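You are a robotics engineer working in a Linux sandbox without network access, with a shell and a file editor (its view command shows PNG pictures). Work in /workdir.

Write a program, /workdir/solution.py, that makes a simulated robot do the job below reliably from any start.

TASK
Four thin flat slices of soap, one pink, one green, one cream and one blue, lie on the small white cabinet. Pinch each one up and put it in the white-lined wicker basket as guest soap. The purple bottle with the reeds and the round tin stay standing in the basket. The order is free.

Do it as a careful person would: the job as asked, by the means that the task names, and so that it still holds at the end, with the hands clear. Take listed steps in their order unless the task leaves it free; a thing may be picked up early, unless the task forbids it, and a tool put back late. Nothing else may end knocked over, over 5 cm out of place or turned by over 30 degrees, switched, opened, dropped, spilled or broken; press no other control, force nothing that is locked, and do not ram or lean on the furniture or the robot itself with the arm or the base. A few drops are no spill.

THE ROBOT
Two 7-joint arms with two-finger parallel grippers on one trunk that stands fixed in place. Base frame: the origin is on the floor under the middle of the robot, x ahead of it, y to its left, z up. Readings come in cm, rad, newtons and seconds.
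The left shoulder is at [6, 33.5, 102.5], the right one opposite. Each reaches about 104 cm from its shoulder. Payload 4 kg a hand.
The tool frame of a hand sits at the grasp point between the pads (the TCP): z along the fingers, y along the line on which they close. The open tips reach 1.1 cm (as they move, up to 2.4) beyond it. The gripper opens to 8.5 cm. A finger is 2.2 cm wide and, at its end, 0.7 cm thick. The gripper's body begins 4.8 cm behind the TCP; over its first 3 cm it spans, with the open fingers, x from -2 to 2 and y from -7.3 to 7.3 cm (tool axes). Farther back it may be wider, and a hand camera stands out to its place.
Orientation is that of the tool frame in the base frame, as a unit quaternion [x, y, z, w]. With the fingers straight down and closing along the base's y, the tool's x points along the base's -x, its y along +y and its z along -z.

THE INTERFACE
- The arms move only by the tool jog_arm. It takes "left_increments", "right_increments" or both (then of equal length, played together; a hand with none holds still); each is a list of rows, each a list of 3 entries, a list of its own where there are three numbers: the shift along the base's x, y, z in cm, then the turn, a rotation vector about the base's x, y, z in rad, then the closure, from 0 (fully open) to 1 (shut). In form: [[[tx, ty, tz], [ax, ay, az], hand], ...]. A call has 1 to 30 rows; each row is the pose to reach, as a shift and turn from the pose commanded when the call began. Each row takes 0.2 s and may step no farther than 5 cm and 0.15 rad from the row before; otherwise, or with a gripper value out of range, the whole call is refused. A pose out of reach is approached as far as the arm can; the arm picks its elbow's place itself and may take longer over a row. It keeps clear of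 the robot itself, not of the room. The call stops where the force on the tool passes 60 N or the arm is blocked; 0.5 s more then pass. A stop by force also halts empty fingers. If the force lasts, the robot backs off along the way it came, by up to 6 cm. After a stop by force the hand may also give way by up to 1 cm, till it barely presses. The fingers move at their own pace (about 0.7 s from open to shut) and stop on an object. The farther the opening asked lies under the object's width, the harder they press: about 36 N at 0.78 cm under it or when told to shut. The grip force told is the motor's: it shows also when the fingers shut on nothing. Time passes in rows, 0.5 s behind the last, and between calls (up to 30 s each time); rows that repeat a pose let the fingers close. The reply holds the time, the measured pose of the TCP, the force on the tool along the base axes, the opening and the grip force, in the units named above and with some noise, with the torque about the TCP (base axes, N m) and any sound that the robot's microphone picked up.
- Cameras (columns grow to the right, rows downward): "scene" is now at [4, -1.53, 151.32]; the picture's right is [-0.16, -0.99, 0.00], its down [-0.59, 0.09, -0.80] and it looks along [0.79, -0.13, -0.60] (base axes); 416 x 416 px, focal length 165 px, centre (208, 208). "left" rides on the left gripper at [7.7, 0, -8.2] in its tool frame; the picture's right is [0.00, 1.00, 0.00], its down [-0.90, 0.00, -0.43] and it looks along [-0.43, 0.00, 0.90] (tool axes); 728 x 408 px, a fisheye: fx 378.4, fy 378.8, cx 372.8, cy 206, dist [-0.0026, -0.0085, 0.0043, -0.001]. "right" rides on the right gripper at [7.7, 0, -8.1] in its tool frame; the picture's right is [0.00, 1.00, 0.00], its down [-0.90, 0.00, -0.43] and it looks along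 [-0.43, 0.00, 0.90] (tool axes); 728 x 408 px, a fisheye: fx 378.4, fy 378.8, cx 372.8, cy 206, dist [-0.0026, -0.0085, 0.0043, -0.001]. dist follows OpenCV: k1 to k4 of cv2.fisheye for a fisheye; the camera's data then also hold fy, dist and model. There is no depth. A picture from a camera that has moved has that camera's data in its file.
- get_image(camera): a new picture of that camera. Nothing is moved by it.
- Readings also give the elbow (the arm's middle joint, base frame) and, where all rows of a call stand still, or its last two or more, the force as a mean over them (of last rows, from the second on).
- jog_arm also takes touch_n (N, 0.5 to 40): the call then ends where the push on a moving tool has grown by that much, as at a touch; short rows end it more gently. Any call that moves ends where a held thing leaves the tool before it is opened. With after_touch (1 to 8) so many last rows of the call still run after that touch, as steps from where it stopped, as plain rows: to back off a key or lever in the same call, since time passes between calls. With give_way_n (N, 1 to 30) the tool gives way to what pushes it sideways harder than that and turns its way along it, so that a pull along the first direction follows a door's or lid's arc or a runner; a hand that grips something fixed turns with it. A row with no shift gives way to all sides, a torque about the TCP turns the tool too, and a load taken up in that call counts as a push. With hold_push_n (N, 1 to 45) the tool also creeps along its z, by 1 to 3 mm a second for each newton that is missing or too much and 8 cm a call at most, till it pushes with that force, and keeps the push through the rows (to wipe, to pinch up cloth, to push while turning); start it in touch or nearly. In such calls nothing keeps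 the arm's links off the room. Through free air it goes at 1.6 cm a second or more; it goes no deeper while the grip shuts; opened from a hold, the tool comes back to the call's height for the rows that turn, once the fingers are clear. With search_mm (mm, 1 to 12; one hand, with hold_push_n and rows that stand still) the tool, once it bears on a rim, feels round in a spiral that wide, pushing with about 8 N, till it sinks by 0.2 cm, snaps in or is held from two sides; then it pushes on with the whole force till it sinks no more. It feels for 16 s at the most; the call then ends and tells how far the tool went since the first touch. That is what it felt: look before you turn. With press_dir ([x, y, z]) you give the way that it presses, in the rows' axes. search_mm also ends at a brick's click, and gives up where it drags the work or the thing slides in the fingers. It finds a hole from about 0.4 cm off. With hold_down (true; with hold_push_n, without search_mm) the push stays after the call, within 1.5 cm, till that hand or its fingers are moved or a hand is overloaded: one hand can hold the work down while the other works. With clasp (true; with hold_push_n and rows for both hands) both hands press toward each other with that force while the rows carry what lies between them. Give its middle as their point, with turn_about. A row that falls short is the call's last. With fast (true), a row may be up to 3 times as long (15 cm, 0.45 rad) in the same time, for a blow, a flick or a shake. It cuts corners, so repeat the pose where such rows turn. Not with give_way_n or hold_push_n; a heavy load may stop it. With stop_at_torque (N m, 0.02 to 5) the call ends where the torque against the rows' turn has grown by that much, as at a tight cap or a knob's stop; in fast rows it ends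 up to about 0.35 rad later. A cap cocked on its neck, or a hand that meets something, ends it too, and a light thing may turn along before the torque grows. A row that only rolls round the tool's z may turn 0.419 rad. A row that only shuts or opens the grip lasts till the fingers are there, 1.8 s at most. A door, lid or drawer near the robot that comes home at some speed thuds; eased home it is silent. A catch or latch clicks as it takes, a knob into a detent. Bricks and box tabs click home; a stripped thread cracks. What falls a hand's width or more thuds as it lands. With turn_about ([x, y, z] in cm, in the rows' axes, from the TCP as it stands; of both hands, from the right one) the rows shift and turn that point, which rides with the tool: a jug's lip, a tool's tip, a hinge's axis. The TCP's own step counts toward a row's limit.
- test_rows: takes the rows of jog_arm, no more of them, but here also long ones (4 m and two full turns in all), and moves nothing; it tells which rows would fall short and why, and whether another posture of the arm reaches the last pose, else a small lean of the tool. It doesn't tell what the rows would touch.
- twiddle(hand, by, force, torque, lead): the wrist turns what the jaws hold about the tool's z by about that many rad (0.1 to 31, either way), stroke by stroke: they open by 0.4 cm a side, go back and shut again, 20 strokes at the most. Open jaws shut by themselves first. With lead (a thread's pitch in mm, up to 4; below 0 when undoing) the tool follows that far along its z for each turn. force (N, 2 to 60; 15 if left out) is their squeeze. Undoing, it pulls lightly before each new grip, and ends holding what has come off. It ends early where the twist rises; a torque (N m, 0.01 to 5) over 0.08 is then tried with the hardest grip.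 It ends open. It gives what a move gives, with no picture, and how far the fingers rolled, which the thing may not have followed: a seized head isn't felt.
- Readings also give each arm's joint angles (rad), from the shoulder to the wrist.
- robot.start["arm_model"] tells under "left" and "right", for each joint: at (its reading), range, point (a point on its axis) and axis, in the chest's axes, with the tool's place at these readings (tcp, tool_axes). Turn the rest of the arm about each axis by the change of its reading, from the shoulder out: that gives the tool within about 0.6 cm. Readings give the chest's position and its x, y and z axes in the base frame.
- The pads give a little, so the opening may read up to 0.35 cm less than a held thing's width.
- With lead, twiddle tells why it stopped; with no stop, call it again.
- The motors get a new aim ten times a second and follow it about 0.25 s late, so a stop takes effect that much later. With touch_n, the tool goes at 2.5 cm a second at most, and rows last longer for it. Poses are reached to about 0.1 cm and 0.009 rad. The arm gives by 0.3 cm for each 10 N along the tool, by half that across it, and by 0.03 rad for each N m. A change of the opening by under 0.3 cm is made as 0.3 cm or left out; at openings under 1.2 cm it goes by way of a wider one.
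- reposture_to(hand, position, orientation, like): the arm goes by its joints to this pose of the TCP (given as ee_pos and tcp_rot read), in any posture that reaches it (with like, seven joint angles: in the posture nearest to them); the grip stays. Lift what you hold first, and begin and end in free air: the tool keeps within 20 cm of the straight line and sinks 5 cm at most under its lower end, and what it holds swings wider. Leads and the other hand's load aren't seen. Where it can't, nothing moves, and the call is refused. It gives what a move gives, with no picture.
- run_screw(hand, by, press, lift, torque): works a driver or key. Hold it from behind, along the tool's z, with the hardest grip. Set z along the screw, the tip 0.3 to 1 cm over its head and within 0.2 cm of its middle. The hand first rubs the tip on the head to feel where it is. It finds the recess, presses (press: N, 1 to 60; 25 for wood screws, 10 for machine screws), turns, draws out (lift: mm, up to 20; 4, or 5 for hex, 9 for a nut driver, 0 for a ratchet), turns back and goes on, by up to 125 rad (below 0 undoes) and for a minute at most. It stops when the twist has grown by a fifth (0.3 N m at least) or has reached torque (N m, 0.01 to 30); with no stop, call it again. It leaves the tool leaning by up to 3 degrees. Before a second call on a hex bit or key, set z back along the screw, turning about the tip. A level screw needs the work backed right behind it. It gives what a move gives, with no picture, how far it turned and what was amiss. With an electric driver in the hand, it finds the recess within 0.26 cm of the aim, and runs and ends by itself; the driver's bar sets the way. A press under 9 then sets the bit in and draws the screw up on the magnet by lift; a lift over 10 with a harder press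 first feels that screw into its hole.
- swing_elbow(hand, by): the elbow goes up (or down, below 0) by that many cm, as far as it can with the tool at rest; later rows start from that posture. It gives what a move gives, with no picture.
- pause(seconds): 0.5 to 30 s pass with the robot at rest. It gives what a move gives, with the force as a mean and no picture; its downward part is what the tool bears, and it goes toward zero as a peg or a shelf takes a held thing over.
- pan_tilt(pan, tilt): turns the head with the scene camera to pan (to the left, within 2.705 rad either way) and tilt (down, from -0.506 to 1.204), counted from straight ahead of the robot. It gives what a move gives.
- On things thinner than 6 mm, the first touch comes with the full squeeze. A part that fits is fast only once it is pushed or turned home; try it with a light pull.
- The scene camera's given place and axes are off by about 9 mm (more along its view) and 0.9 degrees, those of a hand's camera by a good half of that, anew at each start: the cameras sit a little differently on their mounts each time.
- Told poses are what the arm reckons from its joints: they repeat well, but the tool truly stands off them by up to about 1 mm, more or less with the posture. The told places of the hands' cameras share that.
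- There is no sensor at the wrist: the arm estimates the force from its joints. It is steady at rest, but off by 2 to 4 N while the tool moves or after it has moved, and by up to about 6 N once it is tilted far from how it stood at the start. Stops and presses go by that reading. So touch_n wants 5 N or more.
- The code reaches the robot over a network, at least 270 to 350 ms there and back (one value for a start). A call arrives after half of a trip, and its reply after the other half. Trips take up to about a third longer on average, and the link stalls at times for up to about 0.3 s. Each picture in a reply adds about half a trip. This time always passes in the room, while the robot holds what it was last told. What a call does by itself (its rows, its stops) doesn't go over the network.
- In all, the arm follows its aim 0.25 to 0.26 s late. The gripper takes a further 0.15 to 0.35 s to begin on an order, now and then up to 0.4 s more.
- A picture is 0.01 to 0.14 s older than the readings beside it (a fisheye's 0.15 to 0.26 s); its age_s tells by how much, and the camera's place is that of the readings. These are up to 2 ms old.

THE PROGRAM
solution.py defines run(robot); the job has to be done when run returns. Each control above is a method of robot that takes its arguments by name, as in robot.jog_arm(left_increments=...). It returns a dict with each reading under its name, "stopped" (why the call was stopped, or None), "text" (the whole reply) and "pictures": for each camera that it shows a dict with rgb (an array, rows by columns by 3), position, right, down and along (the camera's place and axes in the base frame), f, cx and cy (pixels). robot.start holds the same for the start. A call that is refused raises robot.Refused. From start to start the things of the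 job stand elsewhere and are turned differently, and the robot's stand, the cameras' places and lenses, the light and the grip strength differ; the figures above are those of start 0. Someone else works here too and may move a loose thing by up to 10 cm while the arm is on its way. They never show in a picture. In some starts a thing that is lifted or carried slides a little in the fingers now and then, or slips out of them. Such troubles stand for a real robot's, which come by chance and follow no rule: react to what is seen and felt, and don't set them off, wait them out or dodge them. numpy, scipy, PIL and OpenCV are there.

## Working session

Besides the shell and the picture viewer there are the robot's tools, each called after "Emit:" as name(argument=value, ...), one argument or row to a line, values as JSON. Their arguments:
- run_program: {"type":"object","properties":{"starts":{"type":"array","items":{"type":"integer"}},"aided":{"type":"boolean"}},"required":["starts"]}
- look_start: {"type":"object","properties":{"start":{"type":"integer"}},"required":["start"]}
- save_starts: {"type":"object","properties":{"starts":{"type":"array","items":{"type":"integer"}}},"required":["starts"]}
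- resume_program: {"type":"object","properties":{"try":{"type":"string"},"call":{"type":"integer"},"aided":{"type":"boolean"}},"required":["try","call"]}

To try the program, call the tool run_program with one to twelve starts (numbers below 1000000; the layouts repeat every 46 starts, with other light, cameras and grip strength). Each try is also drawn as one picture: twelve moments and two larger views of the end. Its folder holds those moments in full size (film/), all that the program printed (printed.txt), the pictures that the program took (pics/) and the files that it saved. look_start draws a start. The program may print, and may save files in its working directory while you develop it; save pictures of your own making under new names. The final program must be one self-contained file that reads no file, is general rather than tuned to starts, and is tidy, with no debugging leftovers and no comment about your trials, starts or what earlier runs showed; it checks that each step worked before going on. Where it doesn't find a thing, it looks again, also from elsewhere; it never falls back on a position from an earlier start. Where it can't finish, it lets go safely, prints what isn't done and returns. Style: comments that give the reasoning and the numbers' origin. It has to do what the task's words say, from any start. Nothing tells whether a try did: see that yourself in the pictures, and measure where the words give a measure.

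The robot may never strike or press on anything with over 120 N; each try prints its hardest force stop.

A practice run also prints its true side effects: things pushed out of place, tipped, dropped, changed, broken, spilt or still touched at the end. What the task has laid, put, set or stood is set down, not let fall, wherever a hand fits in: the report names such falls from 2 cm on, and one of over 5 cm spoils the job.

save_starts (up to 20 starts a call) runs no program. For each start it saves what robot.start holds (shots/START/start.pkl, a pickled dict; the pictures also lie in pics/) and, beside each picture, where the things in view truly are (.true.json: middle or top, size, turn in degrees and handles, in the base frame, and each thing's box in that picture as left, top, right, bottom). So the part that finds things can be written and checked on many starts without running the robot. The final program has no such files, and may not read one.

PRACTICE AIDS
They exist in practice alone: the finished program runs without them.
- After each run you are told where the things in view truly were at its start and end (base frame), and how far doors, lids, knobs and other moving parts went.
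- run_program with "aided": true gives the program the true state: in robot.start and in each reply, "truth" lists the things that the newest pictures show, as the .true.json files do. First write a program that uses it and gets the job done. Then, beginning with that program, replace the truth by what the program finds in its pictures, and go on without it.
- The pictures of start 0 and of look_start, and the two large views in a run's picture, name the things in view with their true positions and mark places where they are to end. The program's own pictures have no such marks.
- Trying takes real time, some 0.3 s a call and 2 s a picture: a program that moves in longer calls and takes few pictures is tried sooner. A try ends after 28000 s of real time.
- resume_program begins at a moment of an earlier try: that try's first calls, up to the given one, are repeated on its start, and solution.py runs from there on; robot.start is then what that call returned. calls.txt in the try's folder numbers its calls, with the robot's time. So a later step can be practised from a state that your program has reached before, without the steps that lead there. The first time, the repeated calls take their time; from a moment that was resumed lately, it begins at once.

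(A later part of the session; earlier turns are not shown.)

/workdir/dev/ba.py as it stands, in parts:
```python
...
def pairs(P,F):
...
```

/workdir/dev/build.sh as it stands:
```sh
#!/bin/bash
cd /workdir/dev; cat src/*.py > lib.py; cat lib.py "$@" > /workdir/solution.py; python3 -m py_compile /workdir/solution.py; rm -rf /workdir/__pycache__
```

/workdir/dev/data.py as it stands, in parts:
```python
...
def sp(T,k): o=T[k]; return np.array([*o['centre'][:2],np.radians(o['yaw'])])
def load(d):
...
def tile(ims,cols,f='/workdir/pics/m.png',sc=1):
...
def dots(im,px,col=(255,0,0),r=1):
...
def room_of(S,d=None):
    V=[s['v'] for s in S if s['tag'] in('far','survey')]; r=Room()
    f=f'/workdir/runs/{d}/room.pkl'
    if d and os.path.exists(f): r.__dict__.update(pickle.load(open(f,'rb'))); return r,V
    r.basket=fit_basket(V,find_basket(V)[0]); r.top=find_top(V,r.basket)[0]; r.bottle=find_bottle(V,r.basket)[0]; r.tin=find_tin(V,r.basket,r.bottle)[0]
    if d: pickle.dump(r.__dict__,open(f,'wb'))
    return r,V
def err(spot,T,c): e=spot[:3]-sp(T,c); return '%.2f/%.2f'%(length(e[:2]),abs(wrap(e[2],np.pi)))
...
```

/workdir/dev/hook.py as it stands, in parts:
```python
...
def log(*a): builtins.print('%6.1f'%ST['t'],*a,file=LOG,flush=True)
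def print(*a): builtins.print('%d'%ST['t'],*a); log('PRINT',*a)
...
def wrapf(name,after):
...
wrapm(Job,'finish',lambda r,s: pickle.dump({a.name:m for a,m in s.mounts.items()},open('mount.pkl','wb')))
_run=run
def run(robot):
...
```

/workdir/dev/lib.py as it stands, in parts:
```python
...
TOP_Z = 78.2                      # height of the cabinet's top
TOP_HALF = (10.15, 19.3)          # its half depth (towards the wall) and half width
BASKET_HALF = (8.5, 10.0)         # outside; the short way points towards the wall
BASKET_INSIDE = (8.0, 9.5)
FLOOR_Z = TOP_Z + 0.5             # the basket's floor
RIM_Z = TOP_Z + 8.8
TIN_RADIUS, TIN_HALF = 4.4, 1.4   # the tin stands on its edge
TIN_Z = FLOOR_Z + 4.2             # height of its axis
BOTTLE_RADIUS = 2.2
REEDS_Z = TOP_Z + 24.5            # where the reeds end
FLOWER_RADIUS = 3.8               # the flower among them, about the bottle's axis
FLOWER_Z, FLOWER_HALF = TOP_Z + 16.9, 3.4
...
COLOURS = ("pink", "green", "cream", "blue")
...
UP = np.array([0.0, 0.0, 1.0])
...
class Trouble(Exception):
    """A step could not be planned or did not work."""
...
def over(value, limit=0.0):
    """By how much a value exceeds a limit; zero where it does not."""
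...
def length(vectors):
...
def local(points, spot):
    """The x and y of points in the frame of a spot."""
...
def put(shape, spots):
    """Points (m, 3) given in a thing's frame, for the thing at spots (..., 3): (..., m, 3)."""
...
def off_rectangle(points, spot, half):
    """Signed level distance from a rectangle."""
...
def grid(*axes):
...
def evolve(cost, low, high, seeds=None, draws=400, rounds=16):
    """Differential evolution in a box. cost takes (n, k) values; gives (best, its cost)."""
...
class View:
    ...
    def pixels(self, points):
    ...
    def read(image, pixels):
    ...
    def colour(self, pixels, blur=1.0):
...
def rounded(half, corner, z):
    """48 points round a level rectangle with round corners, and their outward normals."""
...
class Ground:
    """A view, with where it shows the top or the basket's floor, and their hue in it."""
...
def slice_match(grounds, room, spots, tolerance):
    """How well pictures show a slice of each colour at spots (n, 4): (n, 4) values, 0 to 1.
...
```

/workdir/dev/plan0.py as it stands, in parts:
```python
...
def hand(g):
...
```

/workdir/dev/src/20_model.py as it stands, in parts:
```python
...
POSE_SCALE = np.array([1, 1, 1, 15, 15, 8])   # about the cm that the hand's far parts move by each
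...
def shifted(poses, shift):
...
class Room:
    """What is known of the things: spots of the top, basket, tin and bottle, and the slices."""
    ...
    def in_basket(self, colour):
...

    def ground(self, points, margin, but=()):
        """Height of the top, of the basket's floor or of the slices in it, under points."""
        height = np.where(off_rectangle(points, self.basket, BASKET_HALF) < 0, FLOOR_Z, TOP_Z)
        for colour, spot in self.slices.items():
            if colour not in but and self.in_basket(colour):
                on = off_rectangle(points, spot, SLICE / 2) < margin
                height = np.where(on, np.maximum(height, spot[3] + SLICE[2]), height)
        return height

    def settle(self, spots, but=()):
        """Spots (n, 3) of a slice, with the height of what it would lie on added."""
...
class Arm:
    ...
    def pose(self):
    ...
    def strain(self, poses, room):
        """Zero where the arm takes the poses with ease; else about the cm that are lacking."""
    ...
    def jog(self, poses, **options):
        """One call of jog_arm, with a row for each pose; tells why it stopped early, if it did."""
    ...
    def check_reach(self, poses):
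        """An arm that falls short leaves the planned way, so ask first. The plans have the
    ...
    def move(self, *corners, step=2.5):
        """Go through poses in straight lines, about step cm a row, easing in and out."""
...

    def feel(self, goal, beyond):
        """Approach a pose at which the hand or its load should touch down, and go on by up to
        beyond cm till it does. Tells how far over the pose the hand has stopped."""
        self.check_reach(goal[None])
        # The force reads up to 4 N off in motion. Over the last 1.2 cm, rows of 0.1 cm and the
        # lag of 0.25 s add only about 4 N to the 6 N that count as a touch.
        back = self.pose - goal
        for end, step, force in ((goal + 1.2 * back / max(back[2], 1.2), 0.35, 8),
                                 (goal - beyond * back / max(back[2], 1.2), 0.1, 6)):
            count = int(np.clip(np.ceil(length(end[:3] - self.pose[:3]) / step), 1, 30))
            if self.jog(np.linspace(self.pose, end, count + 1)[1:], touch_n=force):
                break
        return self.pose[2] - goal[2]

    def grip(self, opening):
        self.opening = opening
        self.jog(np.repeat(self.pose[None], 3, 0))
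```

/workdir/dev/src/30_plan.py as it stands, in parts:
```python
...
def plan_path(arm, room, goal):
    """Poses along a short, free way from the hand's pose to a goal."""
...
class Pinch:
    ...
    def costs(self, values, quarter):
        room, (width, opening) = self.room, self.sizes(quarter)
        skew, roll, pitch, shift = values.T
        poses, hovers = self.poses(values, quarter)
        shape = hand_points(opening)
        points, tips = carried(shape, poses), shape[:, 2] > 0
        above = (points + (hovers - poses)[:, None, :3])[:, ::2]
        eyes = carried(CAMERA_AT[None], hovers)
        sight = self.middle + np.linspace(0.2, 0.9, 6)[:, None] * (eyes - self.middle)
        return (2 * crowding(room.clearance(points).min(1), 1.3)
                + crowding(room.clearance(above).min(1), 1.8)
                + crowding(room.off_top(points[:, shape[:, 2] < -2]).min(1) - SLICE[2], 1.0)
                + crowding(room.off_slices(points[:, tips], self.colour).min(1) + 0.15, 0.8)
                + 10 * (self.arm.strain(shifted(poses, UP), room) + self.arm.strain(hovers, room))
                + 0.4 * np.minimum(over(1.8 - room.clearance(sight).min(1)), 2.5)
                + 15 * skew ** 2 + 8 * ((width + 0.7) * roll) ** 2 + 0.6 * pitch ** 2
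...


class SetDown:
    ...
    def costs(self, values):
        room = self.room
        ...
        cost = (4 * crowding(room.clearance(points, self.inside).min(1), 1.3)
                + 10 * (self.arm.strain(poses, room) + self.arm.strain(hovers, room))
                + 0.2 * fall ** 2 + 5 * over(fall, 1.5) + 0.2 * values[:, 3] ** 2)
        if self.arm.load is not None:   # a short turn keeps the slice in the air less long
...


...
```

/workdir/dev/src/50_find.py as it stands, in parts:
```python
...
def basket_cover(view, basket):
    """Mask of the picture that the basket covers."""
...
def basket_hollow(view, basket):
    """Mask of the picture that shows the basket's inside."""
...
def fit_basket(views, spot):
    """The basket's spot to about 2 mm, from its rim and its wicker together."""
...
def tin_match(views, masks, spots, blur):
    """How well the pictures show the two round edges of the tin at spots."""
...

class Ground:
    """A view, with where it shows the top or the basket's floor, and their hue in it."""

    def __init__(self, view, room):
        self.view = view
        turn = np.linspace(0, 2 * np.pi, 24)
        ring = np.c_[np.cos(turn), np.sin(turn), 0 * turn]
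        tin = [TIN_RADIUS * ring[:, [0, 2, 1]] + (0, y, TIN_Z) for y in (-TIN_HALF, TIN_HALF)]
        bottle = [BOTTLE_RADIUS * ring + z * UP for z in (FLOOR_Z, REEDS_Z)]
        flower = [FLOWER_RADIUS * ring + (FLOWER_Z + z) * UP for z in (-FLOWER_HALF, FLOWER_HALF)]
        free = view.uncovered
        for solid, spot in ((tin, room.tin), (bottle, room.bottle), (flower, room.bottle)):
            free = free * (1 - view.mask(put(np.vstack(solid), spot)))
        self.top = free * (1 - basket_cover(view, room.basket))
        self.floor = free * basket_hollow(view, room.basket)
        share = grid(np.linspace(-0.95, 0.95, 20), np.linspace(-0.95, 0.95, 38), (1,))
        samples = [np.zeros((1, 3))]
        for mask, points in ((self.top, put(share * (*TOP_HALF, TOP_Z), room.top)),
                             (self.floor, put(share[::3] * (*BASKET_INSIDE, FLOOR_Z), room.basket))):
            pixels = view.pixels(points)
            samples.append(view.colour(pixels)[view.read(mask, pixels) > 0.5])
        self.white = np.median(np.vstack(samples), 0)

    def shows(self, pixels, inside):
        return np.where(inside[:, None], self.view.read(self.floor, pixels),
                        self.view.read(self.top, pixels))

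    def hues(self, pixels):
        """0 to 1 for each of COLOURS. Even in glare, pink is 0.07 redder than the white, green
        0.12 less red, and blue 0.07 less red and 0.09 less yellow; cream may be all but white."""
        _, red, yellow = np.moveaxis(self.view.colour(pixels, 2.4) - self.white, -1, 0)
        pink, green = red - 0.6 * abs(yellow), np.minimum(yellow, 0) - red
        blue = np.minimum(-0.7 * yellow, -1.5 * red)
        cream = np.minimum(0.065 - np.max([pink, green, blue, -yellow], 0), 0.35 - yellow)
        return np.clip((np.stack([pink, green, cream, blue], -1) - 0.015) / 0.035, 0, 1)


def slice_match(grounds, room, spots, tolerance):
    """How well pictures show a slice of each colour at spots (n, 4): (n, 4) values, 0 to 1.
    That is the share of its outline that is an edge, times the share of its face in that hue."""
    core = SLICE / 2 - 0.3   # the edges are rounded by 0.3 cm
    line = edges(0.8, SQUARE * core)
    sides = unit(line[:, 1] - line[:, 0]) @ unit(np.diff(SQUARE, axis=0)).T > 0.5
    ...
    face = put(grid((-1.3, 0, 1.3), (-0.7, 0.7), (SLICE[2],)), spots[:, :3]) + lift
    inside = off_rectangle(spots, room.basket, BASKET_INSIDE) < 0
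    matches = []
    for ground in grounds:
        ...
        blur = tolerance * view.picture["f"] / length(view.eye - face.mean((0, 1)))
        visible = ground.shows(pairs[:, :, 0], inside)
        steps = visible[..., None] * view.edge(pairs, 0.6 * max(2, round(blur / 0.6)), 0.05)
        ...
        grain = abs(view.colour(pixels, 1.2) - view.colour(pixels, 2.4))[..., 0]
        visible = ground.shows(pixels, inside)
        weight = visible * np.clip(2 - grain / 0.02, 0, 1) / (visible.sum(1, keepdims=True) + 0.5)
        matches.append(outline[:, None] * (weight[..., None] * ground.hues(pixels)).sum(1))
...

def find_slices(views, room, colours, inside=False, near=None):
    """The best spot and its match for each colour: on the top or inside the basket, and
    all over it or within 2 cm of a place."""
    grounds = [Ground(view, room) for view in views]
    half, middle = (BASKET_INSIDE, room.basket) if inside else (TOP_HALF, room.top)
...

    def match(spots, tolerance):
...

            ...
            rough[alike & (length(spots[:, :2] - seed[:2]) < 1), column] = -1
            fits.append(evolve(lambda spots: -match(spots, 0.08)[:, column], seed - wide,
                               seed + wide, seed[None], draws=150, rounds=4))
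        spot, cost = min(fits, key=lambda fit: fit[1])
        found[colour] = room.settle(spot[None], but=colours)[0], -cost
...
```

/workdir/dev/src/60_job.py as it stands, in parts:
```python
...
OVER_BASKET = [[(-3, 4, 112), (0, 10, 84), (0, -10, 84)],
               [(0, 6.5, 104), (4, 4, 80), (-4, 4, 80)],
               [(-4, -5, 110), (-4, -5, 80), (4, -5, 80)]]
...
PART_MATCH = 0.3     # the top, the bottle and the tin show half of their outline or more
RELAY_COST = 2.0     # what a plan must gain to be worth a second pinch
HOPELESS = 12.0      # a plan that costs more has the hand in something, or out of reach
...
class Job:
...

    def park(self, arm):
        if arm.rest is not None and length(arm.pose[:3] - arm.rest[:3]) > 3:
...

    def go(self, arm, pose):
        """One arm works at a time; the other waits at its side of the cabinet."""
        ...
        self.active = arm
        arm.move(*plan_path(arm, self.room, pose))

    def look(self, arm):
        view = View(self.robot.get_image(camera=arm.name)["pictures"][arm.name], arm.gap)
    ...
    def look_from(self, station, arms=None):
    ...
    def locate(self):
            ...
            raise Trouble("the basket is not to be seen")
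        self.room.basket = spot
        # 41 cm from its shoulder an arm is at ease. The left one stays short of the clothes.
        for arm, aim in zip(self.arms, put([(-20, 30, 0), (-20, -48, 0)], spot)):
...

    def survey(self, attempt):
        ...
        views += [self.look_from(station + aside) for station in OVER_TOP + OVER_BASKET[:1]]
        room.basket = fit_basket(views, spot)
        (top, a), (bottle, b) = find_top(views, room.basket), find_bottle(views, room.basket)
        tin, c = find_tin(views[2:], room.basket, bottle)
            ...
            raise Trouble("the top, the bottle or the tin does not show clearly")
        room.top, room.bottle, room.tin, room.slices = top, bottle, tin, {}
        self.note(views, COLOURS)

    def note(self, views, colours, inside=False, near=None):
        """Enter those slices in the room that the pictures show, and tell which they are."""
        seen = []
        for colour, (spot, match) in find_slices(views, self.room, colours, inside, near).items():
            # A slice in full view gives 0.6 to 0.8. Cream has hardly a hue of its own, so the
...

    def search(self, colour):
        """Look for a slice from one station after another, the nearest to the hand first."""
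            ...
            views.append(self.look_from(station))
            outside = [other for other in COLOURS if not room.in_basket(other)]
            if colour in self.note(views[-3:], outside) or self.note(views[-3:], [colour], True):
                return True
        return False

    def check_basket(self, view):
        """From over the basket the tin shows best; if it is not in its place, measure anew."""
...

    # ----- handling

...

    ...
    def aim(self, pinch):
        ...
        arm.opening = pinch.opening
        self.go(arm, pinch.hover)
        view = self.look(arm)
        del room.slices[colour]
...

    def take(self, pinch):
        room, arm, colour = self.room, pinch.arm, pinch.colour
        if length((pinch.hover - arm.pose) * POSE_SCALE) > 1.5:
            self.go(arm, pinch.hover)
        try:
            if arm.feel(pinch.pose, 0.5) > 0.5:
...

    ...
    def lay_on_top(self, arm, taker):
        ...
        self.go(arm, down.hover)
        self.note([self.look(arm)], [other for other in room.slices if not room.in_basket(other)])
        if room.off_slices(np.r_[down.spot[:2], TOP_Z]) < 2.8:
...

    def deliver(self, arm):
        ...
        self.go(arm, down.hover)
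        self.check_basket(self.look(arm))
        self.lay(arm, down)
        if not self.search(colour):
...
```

```bash
cd /workdir/dev && cat >> data.py <<'E'
def rm(s):
    r=Room(); r.__dict__.update(s['room']); return r
def tinring(spot):
    t=np.linspace(0,6.28,30); return put(np.vstack([np.c_[4.2*np.cos(t),0*t+y,TIN_Z+4.2*np.sin(t)] for y in(-1.35,1.35)]),spot)
def show(S,idx,cols=3,sc=.7,marks=True):
    ims=[]
    for i in idx:
        s=S[i]; v=s['v']; im=v.picture['rgb'].copy(); r=rm(s)
        if marks and r.tin is not None:
            dots(im,v.pixels(tinring(r.tin)),(0,255,0),2); dots(im,v.pixels(put(rounded((8.45,10.15),2.25,RIM_Z)[0],r.basket)),(255,0,0),2)
        cv2.putText(im,f"{i} {s['tag']}",(5,20),0,.7,(255,0,0),2); ims.append(im)
    tile(ims,cols,sc=sc)
E
python3 -c "
from data import *
S=load('012_start0'); show(S,[11,32,40,4,5,3])"; cut -c1-200 ../runs/012_start2/log.txt | tr -s ' ' | grep -v "laying\|grip\| top \|^ *[0-9.]* search\|^ *[0-9.]* over"
```

```text
 0.0 basket [87.34 4.63 0.04] 2.43 
 0.0 survey
 28.8 basket [86.81 4.42 0.04] 2.00 err 0.13/0.01
 67.5 bottle [90.67 0.58 0. ] 0.51 err 0.08/0.35
 67.5 tin [85.7 6. -0.2] 0.77 err 0.01/0.01
 67.5 basket [87.02 4.52 0.05] err 0.32/0.00 mounts [ 0.12 -0.25 -0.06 -0. 0. 0. ] [ 0.07 -0.28 -0.65 0. -0. -0. ]
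 67.5 hover green left q 0 cost 0.16 [ 77.23 -12.75 -0.02 78.2 ] [ -1. -29. -2.]
 85.2 #7 near green 0.78 [ 76.93 -12.69 0.05] err 0.27/0.03 dz 0.0 tilt 0 |
 85.2 take cost 0.17 [ 1. -30. 2.]
 93.2 feel -0.07 [-1.2, 3.0, 4.9] gap 3.88 NO TOUCH
 108.5 inhand [-0.07 -0.12 0.18] tilt 36 gap 2.6
 108.5 tin [85.71 5.83 -0.2 ] 0.70 err 0.17/0.01
 108.5 lay left inside cost 0.82 [3.92 5.63] [90.65 10.34 1.38 78.7 ] [ 4. -31. 82.]
 120.2 feel 0.05 [0.0, 2.5, 0.9] gap 2.6 stopped in row 18 (left hand): the force on the tool changed
 133.7 #9 in green 0.79 [91.27 9.9 1.24] err 0.12/0.03 dz 0.0 tilt 0 |
 133.7 hover blue left q 2 cost 1.87 [84.22 16.62 1.6 78.2 ] [-35. -11. 280.]
 145.2 #10 near blue 0.49 [84.06 16.6 1.6 ] err 0.17/0.03 dz 0.0 tilt 0 |
 145.2 take cost 1.79 [-35. -11. 280.]
 153.7 feel -0.08 [0.6, 0.7, 1.3] gap 3.76 stopped in row 19 (left hand): the force on the tool changed
 167.8 inhand [ 0.08 0.03 -0.02] tilt 46 gap 2.64
 167.8 tin [85.59 6.18 -0.21] 0.78 err 0.21/0.00
 167.8 lay left inside cost 2.17 [4.52 5.12] [91.27 9.87 -1.75 79.7 ] [ -7. -35. 259.]
 179.2 feel -0.08 [0.9, 2.6, 1.3] gap 2.64 stopped in row 20 (left hand): the force on the tool changed
 191.6 #12 in blue 0.77 [91.2 10.18 1.78] err 0.12/0.07 dz 0.0 tilt 0 |
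 191.6 hover cream right q 1 cost 2.20 [89.11 -9.9 2.92 78.2 ] [ 43. -25. -119.]
 207.5 #13 near cream 0.76 [ 89. -10.04 2.93] err 0.26/0.01 dz 0.0 tilt 0 |
 207.5 take cost 2.19 [ 42. -25. -119.]
 216.3 feel -0.07 [-0.2, -2.6, 2.2] gap 5.24 stopped in row 21 (right hand): the force on the tool change
 232.5 inhand [0.36 0.02 0.31] tilt 0 gap 4.2
 232.5 lay right RELAY cost 0.04 [-11.17 -15.77] [ 76.66 -11.79 -0.12 78.2 ] [ 48. -6. -97.]
 240.2 feel -0.06 [0.2, -2.3, 0.1] gap 4.2 stopped in row 19 (right hand): the force on the tool change
 247.3 hover cream left q 2 cost 0.11 [ 76.66 -11.79 -0.12 78.2 ] [ -3. -25. 173.]
 264.2 MOVED cream [76.5, -12.3, 81.3] 3.0 -> [76.8, -11.2, 78.7] 2.0 0
 264.2 #15 near cream 0.80 [ 76.81 -11.3 0.01] err 0.11/0.03 dz 0.0 tilt 0 |
 264.2 take cost 0.13 [ -0. -27. 180.]
 272.4 feel -0.09 [0.2, 2.7, 5.1] gap 3.8 NO TOUCH
 288.1 inhand [-0.1 -0.11 -0.01] tilt 23 gap 2.6
 288.1 tin [85.46 5.96 -0.21] 0.80 err 0.24/0.00
 288.1 lay left inside cost 3.71 [1.68 5.9 ] [88.39 10.5 1.7 78.7 ] [-15. -21. 94.]
 298.6 feel 0.30 [0.6, 1.5, 1.8] gap 2.6 stopped in row 16 (left hand): the force on the tool changed
 311.6 MOVED blue [91.2, 10.3, 80.2] 98.0 -> [91.4, 10.1, 80.2] 98.0 0
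 311.6 #17 in cream 0.36 [81.48 8.37 2.3 ] err 7.00/0.72 dz 0.0 tilt 0 |
 317.3 #18 in cream 0.32 |
 322.9 #19 in cream 0.34 [80.64 10.52 1.58] err 7.37/0.01 dz 0.0 tilt 0 |
 328.0 #20 in cream 0.77 [87.98 10.79 1.61] err 0.11/0.02 dz 0.0 tilt 0 |
 328.0 hover pink right q 1 cost 2.45 [ 91.67 -18.6 2.04 78.2 ] [ 11. -40. -165.]
 343.4 #21 near pink 0.75 [ 91.36 -18.21 1.96] err 0.04/0.08 dz 0.0 tilt 0 |
 343.4 take cost 1.45 [ 11. -40. -165.]
 351.9 feel 0.01 [0.4, -2.7, 1.8] gap 5.24 stopped in row 20 (right hand): the force on the tool change
 368.9 inhand [ 0.22 0.08 -0. ] tilt 0 gap 4.2
 368.9 #22 top
 368.9 lay right RELAY cost 0.07 [-11.3 -18.27] [ 76.65 -14.3 -0.6 78.2 ] [ 34. -23. -124.]
 376.8 feel -0.12 [-0.1, -3.2, -0.6] gap 4.2 stopped in row 22 (right hand): the force on the tool change
 383.7 hover pink left q 2 cost 0.11 [ 76.65 -14.3 -0.6 78.2 ] [-14. -20. 146.]
 400.3 MOVED pink [76.2, -15.0, 81.3] 155.0 -> [76.9, -14.1, 78.7] 154.0 0
 400.3 #23 near pink 0.80 [ 76.88 -14.18 2.69] err 0.09/0.00 dz 0.0 tilt 0 |
 400.3 take cost 0.12 [-11. -23. 154.]
 410.7 feel -0.07 [-2.3, 1.6, 4.8] gap 3.8 NO TOUCH
 424.9 inhand [-0.16 -0.07 0. ] tilt 25 gap 2.6
 424.9 tin [85.53 5.94 -0.21] 0.78 err 0.18/0.00
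 424.9 lay left inside cost 3.83 [2.15 6.25] [88.85 10.88 1.71 79.7 ] [-11. -24. 95.]
 436.1 feel 0.11 [-0.5, 0.6, 1.4] gap 2.6 stopped in row 19 (left hand): the force on the tool changed
 449.0 MOVED blue [91.4, 10.1, 80.2] 98.0 -> [91.7, 10.1, 80.2] 99.0 0
 449.0 #25 in pink 0.48 [89.01 10.94 1.9 ] err 0.16/0.17 dz 0.5 tilt 25 |
 449.0 final
 469.4 PRINT All four are in the basket.
 469.4 END pink [89.0, 11.1, 80.7] 99.0 25
 469.4 END green [91.4, 9.9, 79.2] -106.0 0
 469.4 END cream [88.0, 10.9, 79.2] -89.0 0
 469.4 END blue [91.7, 10.1, 80.2] 99.0 0
 469.4 END tin [85.7, 6.0, 82.9] -12.0 0
 469.4 END basket [86.7, 4.5, 82.6] 3.0 0
 469.4 END bottle [90.7, 0.5, 84.1] -20.0 0
```

View /workdir/pics/m.png

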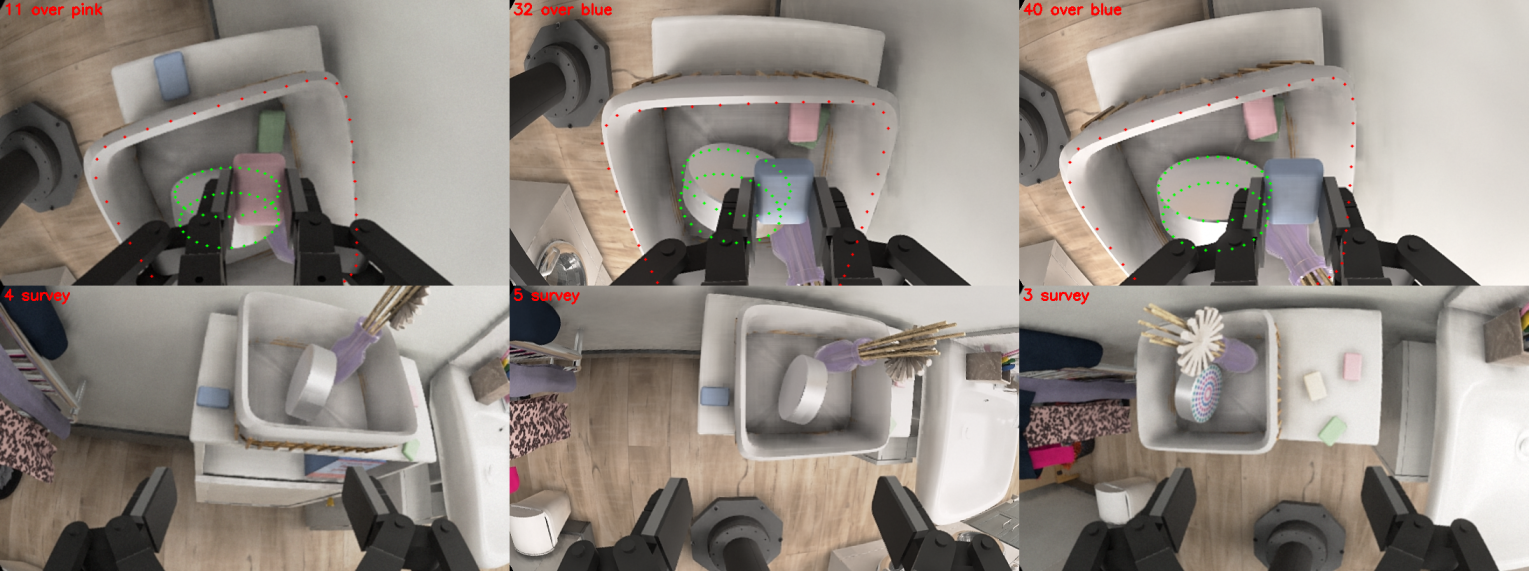

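```bash
cd /workdir/dev && rm -f ../runs/010_start2/room.pkl && sed -i 's/fit_basket(V,find_basket(V)\[0\])/fit_basket(V,find_basket(V[:2])[0])/; s/if s\[.tag.\] in(.far.,.survey.)\]; r=Room/if s["tag"] in("far","survey")][:7]; r=Room/' data.py && cat > t6.py <<'E'
from data import *
import sys
F=grid((-1.3, 0, 1.3), (-0.7, 0.7), (TOP_Z+1,))
for d in sys.argv[1:]:
    S=load(d); r,V=room_of(S,d); out=[]
    for i,s in enumerate(S):
        if not (s['v'] in V or s['tag']=='hover cream'): continue
        g=Ground(s['v'],r); v=s['v']; px=v.pixels(put(F,sp(s['truth'],'cream')))
        if v.read(g.top,px).min()<.9: continue
        c=(v.colour(px,2.4)-g.white).mean(0)
        out.append('%s%+.2f,%+.2f'%('H' if s['tag'][0]=='h' else '',c[0],c[2]))
    # bare top
    B=[]
    for v in V:
        g=Ground(v,r); P=put(grid(np.arange(-9,9.1),np.arange(-18,18.1),(TOP_Z,)),r.top); T=S[6]['truth']
        P=P[np.min([length(P[:,:2]-sp(T,c)[:2]) for c in COLOURS],0)>3.5]; P=P[off_rectangle(P,r.basket,BASKET_HALF)>1]
        px=v.pixels(P); B.append((v.colour(px,2.4)-g.white)[v.read(g.top,px)>.9])
    B=np.vstack(B)
    print(d[4:],*out,'| bare L',np.percentile(B[:,0],[5,95]),'Y',np.percentile(B[:,2],[5,95,99]))
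E
python3 t6.py 008_start{0,2,5,9,10,25,28,31} 009_start5 010_start{0,2,31} 012_start{0,2}
```

```text
start0 +0.04,+0.04 +0.07,+0.04 +0.07,+0.03 | bare L [-0.08  0.39] Y [-0.03  0.03  0.05]
start2 -0.01,+0.04 +0.02,+0.05 +0.01,+0.05 | bare L [-0.11  0.18] Y [-0.    0.01  0.04]
start5 +0.10,+0.02 +0.04,+0.03 +0.05,+0.03 +0.07,+0.03 +0.19,+0.02 +0.16,+0.02 | bare L [-0.14  0.24] Y [-0.01  0.02  0.02]
start9 -0.09,+0.05 -0.03,+0.06 -0.03,+0.06 | bare L [-0.16  0.11] Y [-0.01  0.01  0.01]
start10 -0.01,+0.05 +0.01,+0.05 +0.04,+0.07 | bare L [-0.06  0.29] Y [-0.01  0.02  0.05]
start25 +0.06,+0.00 +0.07,+0.02 +0.03,+0.04 +0.07,+0.02 +0.12,+0.01 +0.22,+0.00 +0.11,+0.01 | bare L [-0.13  0.24] Y [-0.01  0.02  0.04]
start28 +0.16,+0.02 +0.05,+0.02 +0.10,+0.03 +0.12,+0.02 +0.33,-0.01 +0.28,+0.02 | bare L [-0.08  0.29] Y [-0.01  0.01  0.03]
start31 -0.05,+0.04 +0.09,+0.06 +0.11,+0.05 | bare L [-0.11  0.36] Y [-0.02  0.02  0.03]
start5 +0.09,+0.02 +0.04,+0.03 +0.05,+0.05 +0.08,+0.03 +0.15,+0.01 +0.16,+0.02 H-0.02,+0.03 | bare L [-0.14  0.29] Y [-0.01  0.02  0.02]
start0 +0.04,+0.04 +0.05,+0.04 +0.08,+0.03 H+0.04,+0.03 | bare L [-0.07  0.36] Y [-0.03  0.02  0.07]
start2 -0.02,+0.03 +0.05,+0.06 -0.01,+0.07 H+0.06,+0.04 H+0.02,+0.07 | bare L [-0.09  0.18] Y [-0.01  0.01  0.03]
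start31 -0.04,+0.04 +0.06,+0.05 +0.10,+0.04 H+0.09,+0.03 H+0.02,+0.09 | bare L [-0.14  0.35] Y [-0.01  0.02  0.03]
start0 +0.05,+0.04 +0.07,+0.05 +0.06,+0.03 H+0.03,+0.04 | bare L [-0.08  0.4 ] Y [-0.03  0.02  0.04]
start2 -0.00,+0.04 +0.06,+0.05 +0.01,+0.05 H+0.06,+0.04 H+0.04,+0.07 | bare L [-0.1   0.13] Y [-0.    0.01  0.03]
```

```bash
cd /workdir/dev && python3 - <<'E'
s=open('src/50_find.py').read()
old=s[s.index("        share = grid(np.linspace(-0.95"):s.index("def slice_match")]
new='''        share = grid(np.linspace(-0.95, 0.95, 20), np.linspace(-0.95, 0.95, 38), (1,))
        self.whites = np.zeros((2, 3))
        for i, (mask, points) in enumerate(
                ((self.top, put(share * (*TOP_HALF, TOP_Z), room.top)),
                 (self.floor, put(share * (*BASKET_INSIDE, FLOOR_Z), room.basket)))):
            pixels = view.pixels(points)
            shown = view.read(mask, pixels) > 0.5
            if shown.any():
                self.whites[i] = np.median(view.colour(pixels)[shown], 0)

    def shows(self, pixels, inside):
        return self.view.read(self.floor if inside else self.top, pixels)

    def hues(self, pixels, inside):
        """0 to 1 for each of COLOURS. Even in glare, pink is 0.07 redder than the white, green
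        0.12 less red, and blue 0.07 less red and 0.09 less yellow. Cream is none of these; it
        is only 0.03 yellower and a little lighter, so plain white still counts by half."""
        light, red, yellow = np.moveaxis(
            self.view.colour(pixels, 2.4) - self.whites[int(inside)], -1, 0)
        pink, green = red - 0.6 * abs(yellow), np.minimum(yellow, 0) - red
        blue = np.minimum(-0.7 * yellow, -1.5 * red)
        cream = np.min([0.065 - np.max([pink, green, blue, -yellow], 0), 0.35 - yellow,
                        0.032 + 0.6 * over(yellow + 0.2 * np.clip(light, -0.1, 0.05))], 0)
        return np.clip((np.stack([pink, green, cream, blue], -1) - 0.015) / 0.035, 0, 1)


'''
s=s.replace(old,new)
# one Ground per surface
a=s.index("class Ground:"); b=s.index("    def hues(")
s=s[:a]+'''class Ground:
    """Where a view shows the top, or the floor inside the basket, and that white's colour."""

    def __init__(self, view, room, inside):
        self.view = view
        self.mask = view.uncovered * (basket_hollow(view, room.basket) if inside
                                      else 1 - basket_cover(view, room.basket))
        turn = np.linspace(0, 2 * np.pi, 24)
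        ring = np.c_[np.cos(turn), np.sin(turn), 0 * turn]
        tin = [TIN_RADIUS * ring[:, [0, 2, 1]] + (0, y, TIN_Z) for y in (-TIN_HALF, TIN_HALF)]
        bottle = [BOTTLE_RADIUS * ring + z * UP for z in (FLOOR_Z, REEDS_Z)]
        flower = [FLOWER_RADIUS * ring + (FLOWER_Z + z) * UP for z in (-FLOWER_HALF, FLOWER_HALF)]
        for solid, spot in ((tin, room.tin), (bottle, room.bottle), (flower, room.bottle)):
            self.mask *= 1 - view.mask(put(np.vstack(solid), spot))
        share = grid(np.linspace(-0.95, 0.95, 20), np.linspace(-0.95, 0.95, 38), (1,))
        pixels = view.pixels(put(share * (*BASKET_INSIDE, FLOOR_Z), room.basket) if inside
                             else put(share * (*TOP_HALF, TOP_Z), room.top))
        samples = view.colour(pixels)[self.shows(pixels) > 0.5]
        self.white = np.median(samples, 0) if len(samples) else np.zeros(3)

    def shows(self, pixels):
        return self.view.read(self.mask, pixels)

'''+s[b:]
s=s.replace("def hues(self, pixels, inside):","def hues(self, pixels):").replace('''np.moveaxis(
            self.view.colour(pixels, 2.4) - self.whites[int(inside)], -1, 0)''','np.moveaxis(self.view.colour(pixels, 2.4) - self.white, -1, 0)')
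s=s.replace("    inside = off_rectangle(spots, room.basket, BASKET_INSIDE) < 0\n    matches","    matches").replace("ground.shows(pairs[:, :, 0], inside)","ground.shows(pairs[:, :, 0])").replace("ground.shows(pixels, inside)","ground.shows(pixels)").replace("[Ground(view, room) for","[Ground(view, room, inside) for")
open('src/50_find.py','w').write(s)
E
./build.sh; cat > t.py <<'E'
from data import *
import time,sys,lib
sm=lib.slice_match
def false(V,r,c,T,inside=False):
    lib.slice_match=lambda g,r,s,t: sm(g,r,s,t)*(length(s[:,:2]-sp(T,c)[:2])>3.5)[:,None]
    x=find_slices(V,r,[c],inside)[c]; lib.slice_match=sm; return '(%.2f)'%x[1]
for d in sys.argv[1:]:
    S=load(d); r,V=room_of(S,d); T=[s for s in S if s['v'] is V[-1]][-1]['truth']
    t=time.time(); F=find_slices(V,r,COLOURS); print(d[4:],*['%s %.2f %s|'%(c[0],F[c][1],err(F[c][0],T,c)) for c in COLOURS],false(V,r,'cream',T),end='')
    for s in S:
        c=s['tag'].split()[-1]
        if s['tag']=='hover cream':
            sp_,m=find_slices([s['v']],r,[c],False,sp(s['truth'],c))[c]; print(' h %.2f'%m,false([s['v']],r,c,s['truth']),end='')
        if s['tag'].startswith('check'):
            sp_,m=find_slices([s['v']],r,[c],True)[c]; r.slices[c]=sp_; print(' C'+c[0],'%.2f'%m,false([s['v']],r,c,s['truth'],True) if c=='cream' else '',end='')
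    print()
E
(python3 t.py 008_start{0,2,5,9,10,25,28,31} > /tmp/a.txt &  python3 t.py 009_start5 010_start{0,2,31} 012_start{0,2} > /tmp/b.txt; wait); cat /tmp/a.txt /tmp/b.txt; python3 -c "
from data import *
S=load('012_start2'); show(S,[17,18,19,20,25,10])"
```

```text
start0 p 0.71 0.32/0.06| g 0.76 0.19/0.00| c 0.67 0.34/0.03| b 0.79 0.27/0.04| (0.34)
start2 p 0.77 0.06/0.01| g 0.79 0.11/0.00| c 0.71 0.01/0.04| b 0.80 0.07/0.00| (0.35)
start5 p 0.54 0.12/0.08| g 0.68 0.12/0.05| c 0.59 0.44/0.03| b 0.78 0.28/0.02| (0.28)
start9 p 0.72 0.08/0.01| g 0.78 0.12/0.02| c 0.67 0.24/0.08| b 0.77 0.26/0.02| (0.33)
start10 p 0.65 0.22/0.01| g 0.65 0.05/0.07| c 0.68 0.13/0.03| b 0.80 0.04/0.00| (0.35)
start25 p 0.73 0.26/0.02| g 0.71 0.19/0.01| c 0.55 0.20/0.00| b 0.80 0.25/0.03| (0.34)
start28 p 0.76 0.19/0.05| g 0.79 0.21/0.05| c 0.58 0.33/0.05| b 0.79 0.21/0.02| (0.32)
start31 p 0.78 0.41/0.02| g 0.77 0.41/0.01| c 0.63 0.10/0.00| b 0.80 0.20/0.02| (0.34)
start5 p 0.68 0.14/0.10| g 0.76 0.15/0.02| c 0.66 0.08/0.02| b 0.80 0.22/0.02| (0.40) Cp 0.62  h 0.64 (0.14) Cc 0.78 (0.37) Cb 0.79  Cg 0.78 
start0 p 0.75 0.27/0.02| g 0.76 0.17/0.01| c 0.69 0.26/0.03| b 0.80 0.14/0.00| (0.38) Cp 0.81  Cb 0.79  h 0.72 (0.29) Cc 0.79 (0.30)
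start2 p 0.78 0.01/0.03| g 0.79 0.02/0.01| c 0.71 0.01/0.00| b 0.80 0.07/0.03| (0.28) Cg 0.78  Cb 0.80  Cp 0.79  h 0.76 (0.24) h 0.78 (0.23) Cc 0.80 (0.30)
start31 p 0.79 0.14/0.00| g 0.80 0.17/0.02| c 0.72 0.17/0.03| b 0.79 0.16/0.04| (0.32) Cb 0.80  Cp 0.80  h 0.77 (0.25) h 0.81 (0.28) Cc 0.77 (0.30) Cg 0.55 
start0 p 0.74 0.10/0.01| g 0.74 0.27/0.02| c 0.63 0.13/0.01| b 0.68 0.58/0.03| (0.36) h 0.77 (0.36)
start2 p 0.73 0.06/0.03| g 0.79 0.06/0.04| c 0.68 0.11/0.01| b 0.81 0.26/0.00| (0.35) h 0.77 (0.22) h 0.80 (0.25)
```

View /workdir/pics/m.png

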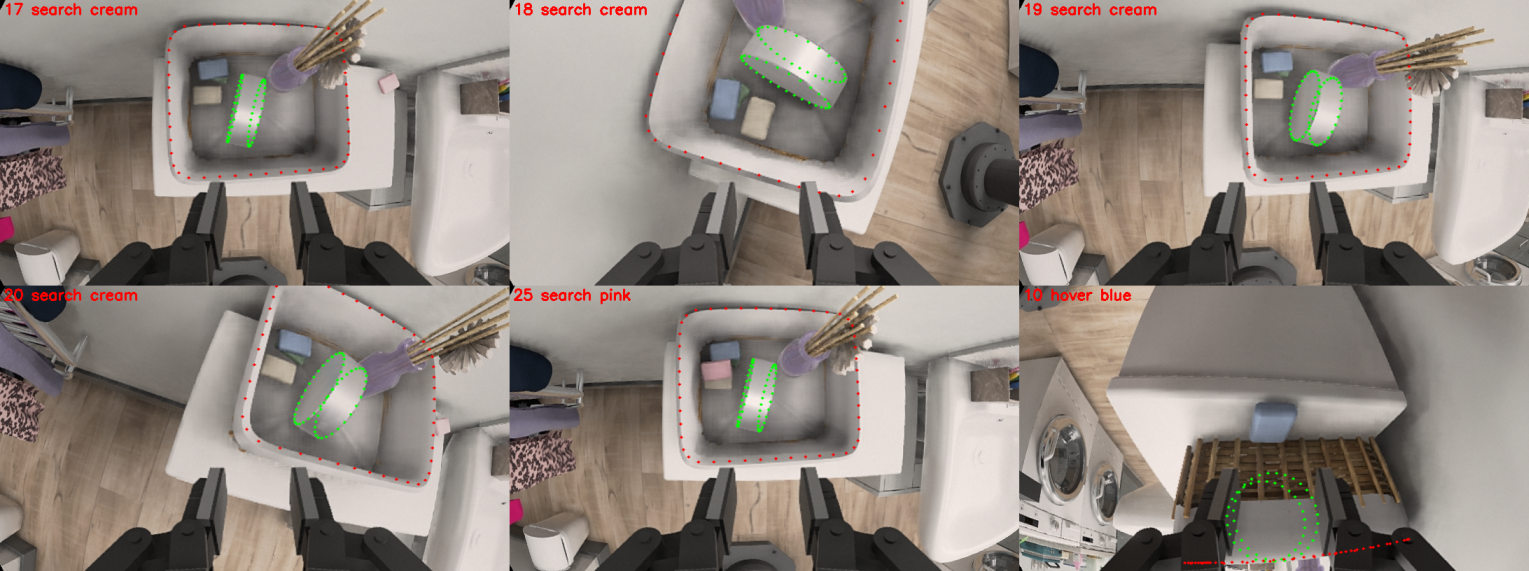

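```bash
cd /workdir/dev && python3 -c "
from data import *
S=load('012_start2')
for i in (17,18,19,20):
    s=S[i]; r=rm(s); g=Ground(s['v'],r,True); t=sp(s['truth'],'cream')
    px=s['v'].pixels(put(grid((-1.3, 0, 1.3), (-0.7, 0.7), (FLOOR_Z+1,)),t))
    print(find_slices([s['v']],r,['cream'],True), slice_match([g],r,r.settle(t[None],['cream']),.2),slice_match([g],r,r.settle(t[None],['cream']),.08),(s['v'].colour(px,2.4)-g.white).mean(0),g.hues(px).mean(0), abs(s['v'].colour(px,1.2)-s['v'].colour(px,2.4))[:,0])
"
```

```text
{'cream': (array([87.69, 10.86,  1.75, 78.7 ]), 0.29414132082961203)} [[0.  0.  0.7 0. ]] [[0.   0.   0.69 0.  ]] [0.24 0.03 0.09] [0. 0. 1. 0.] [0.01 0.03 0.02 0.02 0.01 0.02]
{'cream': (array([87.97, 10.72,  1.6 , 78.7 ]), 0.8070666853188395)} [[0.   0.   0.67 0.  ]] [[0.   0.   0.33 0.  ]] [0.33 0.03 0.09] [0. 0. 1. 0.] [0.01 0.04 0.   0.01 0.   0.02]
{'cream': (array([87.98, 10.86,  1.6 , 78.7 ]), 0.8066237109859075)} [[0.   0.   0.78 0.  ]] [[0.   0.   0.78 0.  ]] [0.4  0.02 0.07] [0. 0. 1. 0.] [0.02 0.02 0.01 0.02 0.01 0.02]
{'cream': (array([88.  , 10.85,  1.59, 78.7 ]), 0.5888803589775702)} [[0.   0.   0.79 0.  ]] [[0.   0.   0.55 0.  ]] [0.31 0.02 0.08] [0. 0. 1. 0.] [0.   0.02 0.   0.02 0.   0.02]
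```

```bash
cd /workdir/dev && python3 - <<'E'
s=open('src/50_find.py').read()
s=s.replace("np.clip(2 - grain / 0.02, 0, 1)","np.clip(2 - grain / 0.04, 0, 1)")
old=s[s.index("            fits.append(evolve(lambda spots: -match"):s.index("        spot, cost = min(fits")]
new='''            for tolerance, reach in ((0.2, wide), (0.08, wide / 2)):
                seed, cost = evolve(lambda spots: -match(spots, tolerance)[:, column],
                                    seed - reach, seed + reach, seed[None], draws=120, rounds=3)
            fits.append((seed, cost))
'''
s=s.replace(old,new); open('src/50_find.py','w').write(s)

s=open('src/60_job.py').read()
old=s[s.index("        seen = []\n"):s.index("    def search(")]
new='''        found = find_slices(views, self.room, colours, inside, near)
        seen = {colour: spot for colour, (spot, match) in found.items()
                if match > (CREAM_MATCH if colour == "cream" else SLICE_MATCH)}
        self.room.slices.update(seen)
        return seen

'''
s=s.replace(old,new)
s=s.replace('''RELAY_COST =''','''SLICE_MATCH = 0.36   # a slice gives 0.55 to 0.8 in full view, other things up to 0.25 ...
CREAM_MATCH = 0.47   # ... but up to 0.4 for cream, which has hardly a hue of its own
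RELAY_COST =''')
old=s[s.index("    def check_basket"):s.index("    # ----- handling")]
new='''    def check_basket(self, arm):
        """Make sure that the tin, and with it the basket, is still where it was measured.
        The fingers may hide too much of it, so in doubt look again from higher up."""
        if tin_in_place(self.look(arm), self.room):
            return
        if not tin_in_place(self.look_from(OVER_BASKET[0], [arm]), self.room):
            self.room.tin = None
            raise Trouble("the basket or the tin is not where it was")

'''
s=s.replace(old,new)
s=s.replace('''        self.check_basket(self.look(arm))
''','''        self.check_basket(arm)
        self.go(arm, down.hover)
''')
s=s.replace('''        arm.move(*plan_path(arm, self.room, pose))

    def look(''','''        if length((pose - arm.pose) * POSE_SCALE) > 0.4:
            arm.move(*plan_path(arm, self.room, pose))

    def look(''')
s=s.replace('''        if length((pinch.hover - arm.pose) * POSE_SCALE) > 1.5:
            self.go(arm, pinch.hover)
''','''        self.go(arm, pinch.hover)
''')
s=s.replace('''        room.basket = spot
        views += [''','''        room.move_basket(spot)
        views += [''').replace("        room.basket = fit_basket(views, spot)\n","        room.move_basket(fit_basket(views, spot))\n")
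s=s.replace('''        room.top, room.bottle, room.tin, room.slices = top, bottle, tin, {}
        self.note(views, COLOURS)
''','''        room.top, room.bottle, room.tin = top, bottle, tin
        self.note(views, self.outside())
''')
s=s.replace('''            outside = [other for other in COLOURS if not room.in_basket(other)]
            if colour in self.note(views[-3:], outside) or self.note(views[-3:], [colour], True):
''','''            if (colour in self.note(views[-3:], {colour, *self.outside()})
                    or self.note(views[-3:], [colour], inside=True)):
''')
s=s.replace("[other for other in room.slices if not room.in_basket(other)])","self.outside())")
s=s.replace('''    def park(self, arm):''','''    def outside(self):
        """The slices that are neither in the basket nor in a hand."""
        held = [arm.load.colour for arm in self.arms if arm.load]
        return [colour for colour in COLOURS if not (self.room.in_basket(colour) or colour in held)]

    def park(self, arm):''')
open('src/60_job.py','w').write(s)

s=open('src/50_find.py').read()
s=s.replace('''class Ground:''','''def tin_in_place(view, room):
    """Whether a picture shows the tin within 4 mm of its spot. It then gives 0.55 to 0.8;
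    a chance fit nearby gives less than that."""
    masks, wide = [view.uncovered * basket_hollow(view, room.basket)], np.array([0.4, 0.4, 0.05])
    return evolve(lambda spots: -tin_match([view], masks, spots, 1.2), room.tin - wide,
                  room.tin + wide, draws=150, rounds=3)[1] < -0.55


class Ground:''')
open('src/50_find.py','w').write(s)

s=open('src/20_model.py').read()
s=s.replace('''    def ground(self''','''    def move_basket(self, spot):
        """The slices in the basket go along with it; those outside have to be found anew."""
        self.slices = {colour: np.r_[put([(*local(old, self.basket), 0)], spot)[0, :2],
                                     old[2] + spot[2] - self.basket[2], old[3]]
                       for colour, old in self.slices.items() if self.in_basket(colour)}
        self.basket = spot

    def ground(self''')
old=s[s.index("    def feel(self"):s.index("    def grip(")]
new='''    def feel(self, goal, beyond):
        """Approach a pose at which the hand or its load should touch down, and go on by up to
        beyond cm till it does. Tells how far over the pose the hand has stopped."""
        ends = np.array([shifted(goal, 1.0 * UP), shifted(goal, -beyond * UP)])
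        self.check_reach(ends)
        # The force reads up to 4 N off in motion. The last centimetre goes straight down, so
        # that nothing is shoved aside, and so slowly that the lag adds only about 4 N.
        for end, step, force in zip(ends, (0.35, 0.1), (8, 6)):
            count = int(np.clip(np.ceil(length(end[:3] - self.pose[:3]) / step), 1, 30))
            if self.jog(np.linspace(self.pose, end, count + 1)[1:], touch_n=force):
                break
        return self.pose[2] - goal[2]

'''
s=s.replace(old,new); open('src/20_model.py','w').write(s)
s=open('src/30_plan.py').read()
s=s.replace('''                + 10 * (self.arm.strain(poses, room) + self.arm.strain(hovers, room))
                + 0.2 * fall''','''                + 10 * (self.arm.strain(shifted(poses, UP), room) + self.arm.strain(hovers, room))
                + 0.2 * fall''')
open('src/30_plan.py','w').write(s)
h=open('hook.py').read()
h=h.replace("_run=run","""def _tp(r,view,room):
    masks, wide = [view.uncovered * basket_hollow(view, room.basket)], np.array([0.4, 0.4, 0.05])
    log('   tin_in_place',r,'%.2f'%-evolve(lambda spots: -tin_match([view], masks, spots, 1.2), room.tin - wide, room.tin + wide, draws=150, rounds=3)[1])
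wrapf('tin_in_place',_tp)
_run=run""")
open('hook.py','w').write(h)
E
./build.sh hook.py; cat > s.sh <<'E'
#!/bin/bash
# short digest of runs: s.sh 013
for d in /workdir/runs/$1_start${2:-*}; do echo "== $(basename $d)"; grep -E "PRINT|MOVED|STOP|TEST|SOUND|Traceback|Error|in_place False" $d/log.txt | tr -s ' ' | cut -c1-230; 
python3 - $d <<'P'
import sys,re
L=open(sys.argv[1]+'/log.txt').read()
f=lambda p:' '.join(re.findall(p,L))
print('  take',f(r'take cost (\S+)'),'| lay',f(r'inside cost (\S+)'),'| feel',f(r'feel (\S+)'),'| near',f(r'near \w+ (\S+)'),'| in',f(r'#\d+ in \w+ (\S+)'),'| tin',f(r'in_place \w+ (\S+)'))
print('  end z/tilt',' '.join('%s/%s'%x for x in re.findall(r'END (?:pink|green|cream|blue) \[\S+ \S+ (\S+)\] \S+ (\S+)',L)))
P
done
E
chmod +x s.sh; (python3 t.py 008_start{5,25,28} > /tmp/a.txt &  python3 t.py 009_start5 012_start0 > /tmp/b.txt; wait); cat /tmp/a.txt /tmp/b.txt
```

```text
start5 p 0.55 0.52/0.06| g 0.75 0.13/0.10| c 0.59 0.45/0.03| b 0.81 0.36/0.02| (0.46)
start25 p 0.74 0.32/0.00| g 0.76 0.25/0.00| c 0.55 0.21/0.01| b 0.80 0.33/0.01| (0.34)
start28 p 0.77 0.21/0.02| g 0.80 0.20/0.02| c 0.59 0.22/0.01| b 0.81 0.33/0.03| (0.29)
start5 p 0.69 0.21/0.09| g 0.78 0.01/0.03| c 0.66 0.09/0.01| b 0.81 0.28/0.01| (0.42) Cp 0.62  h 0.64 (0.12) Cc 0.78 (0.30) Cb 0.79  Cg 0.78 
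start0 p 0.74 0.09/0.01| g 0.78 0.35/0.02| c 0.65 0.10/0.01| b 0.76 0.38/0.01| (0.30) h 0.77 (0.36)
```

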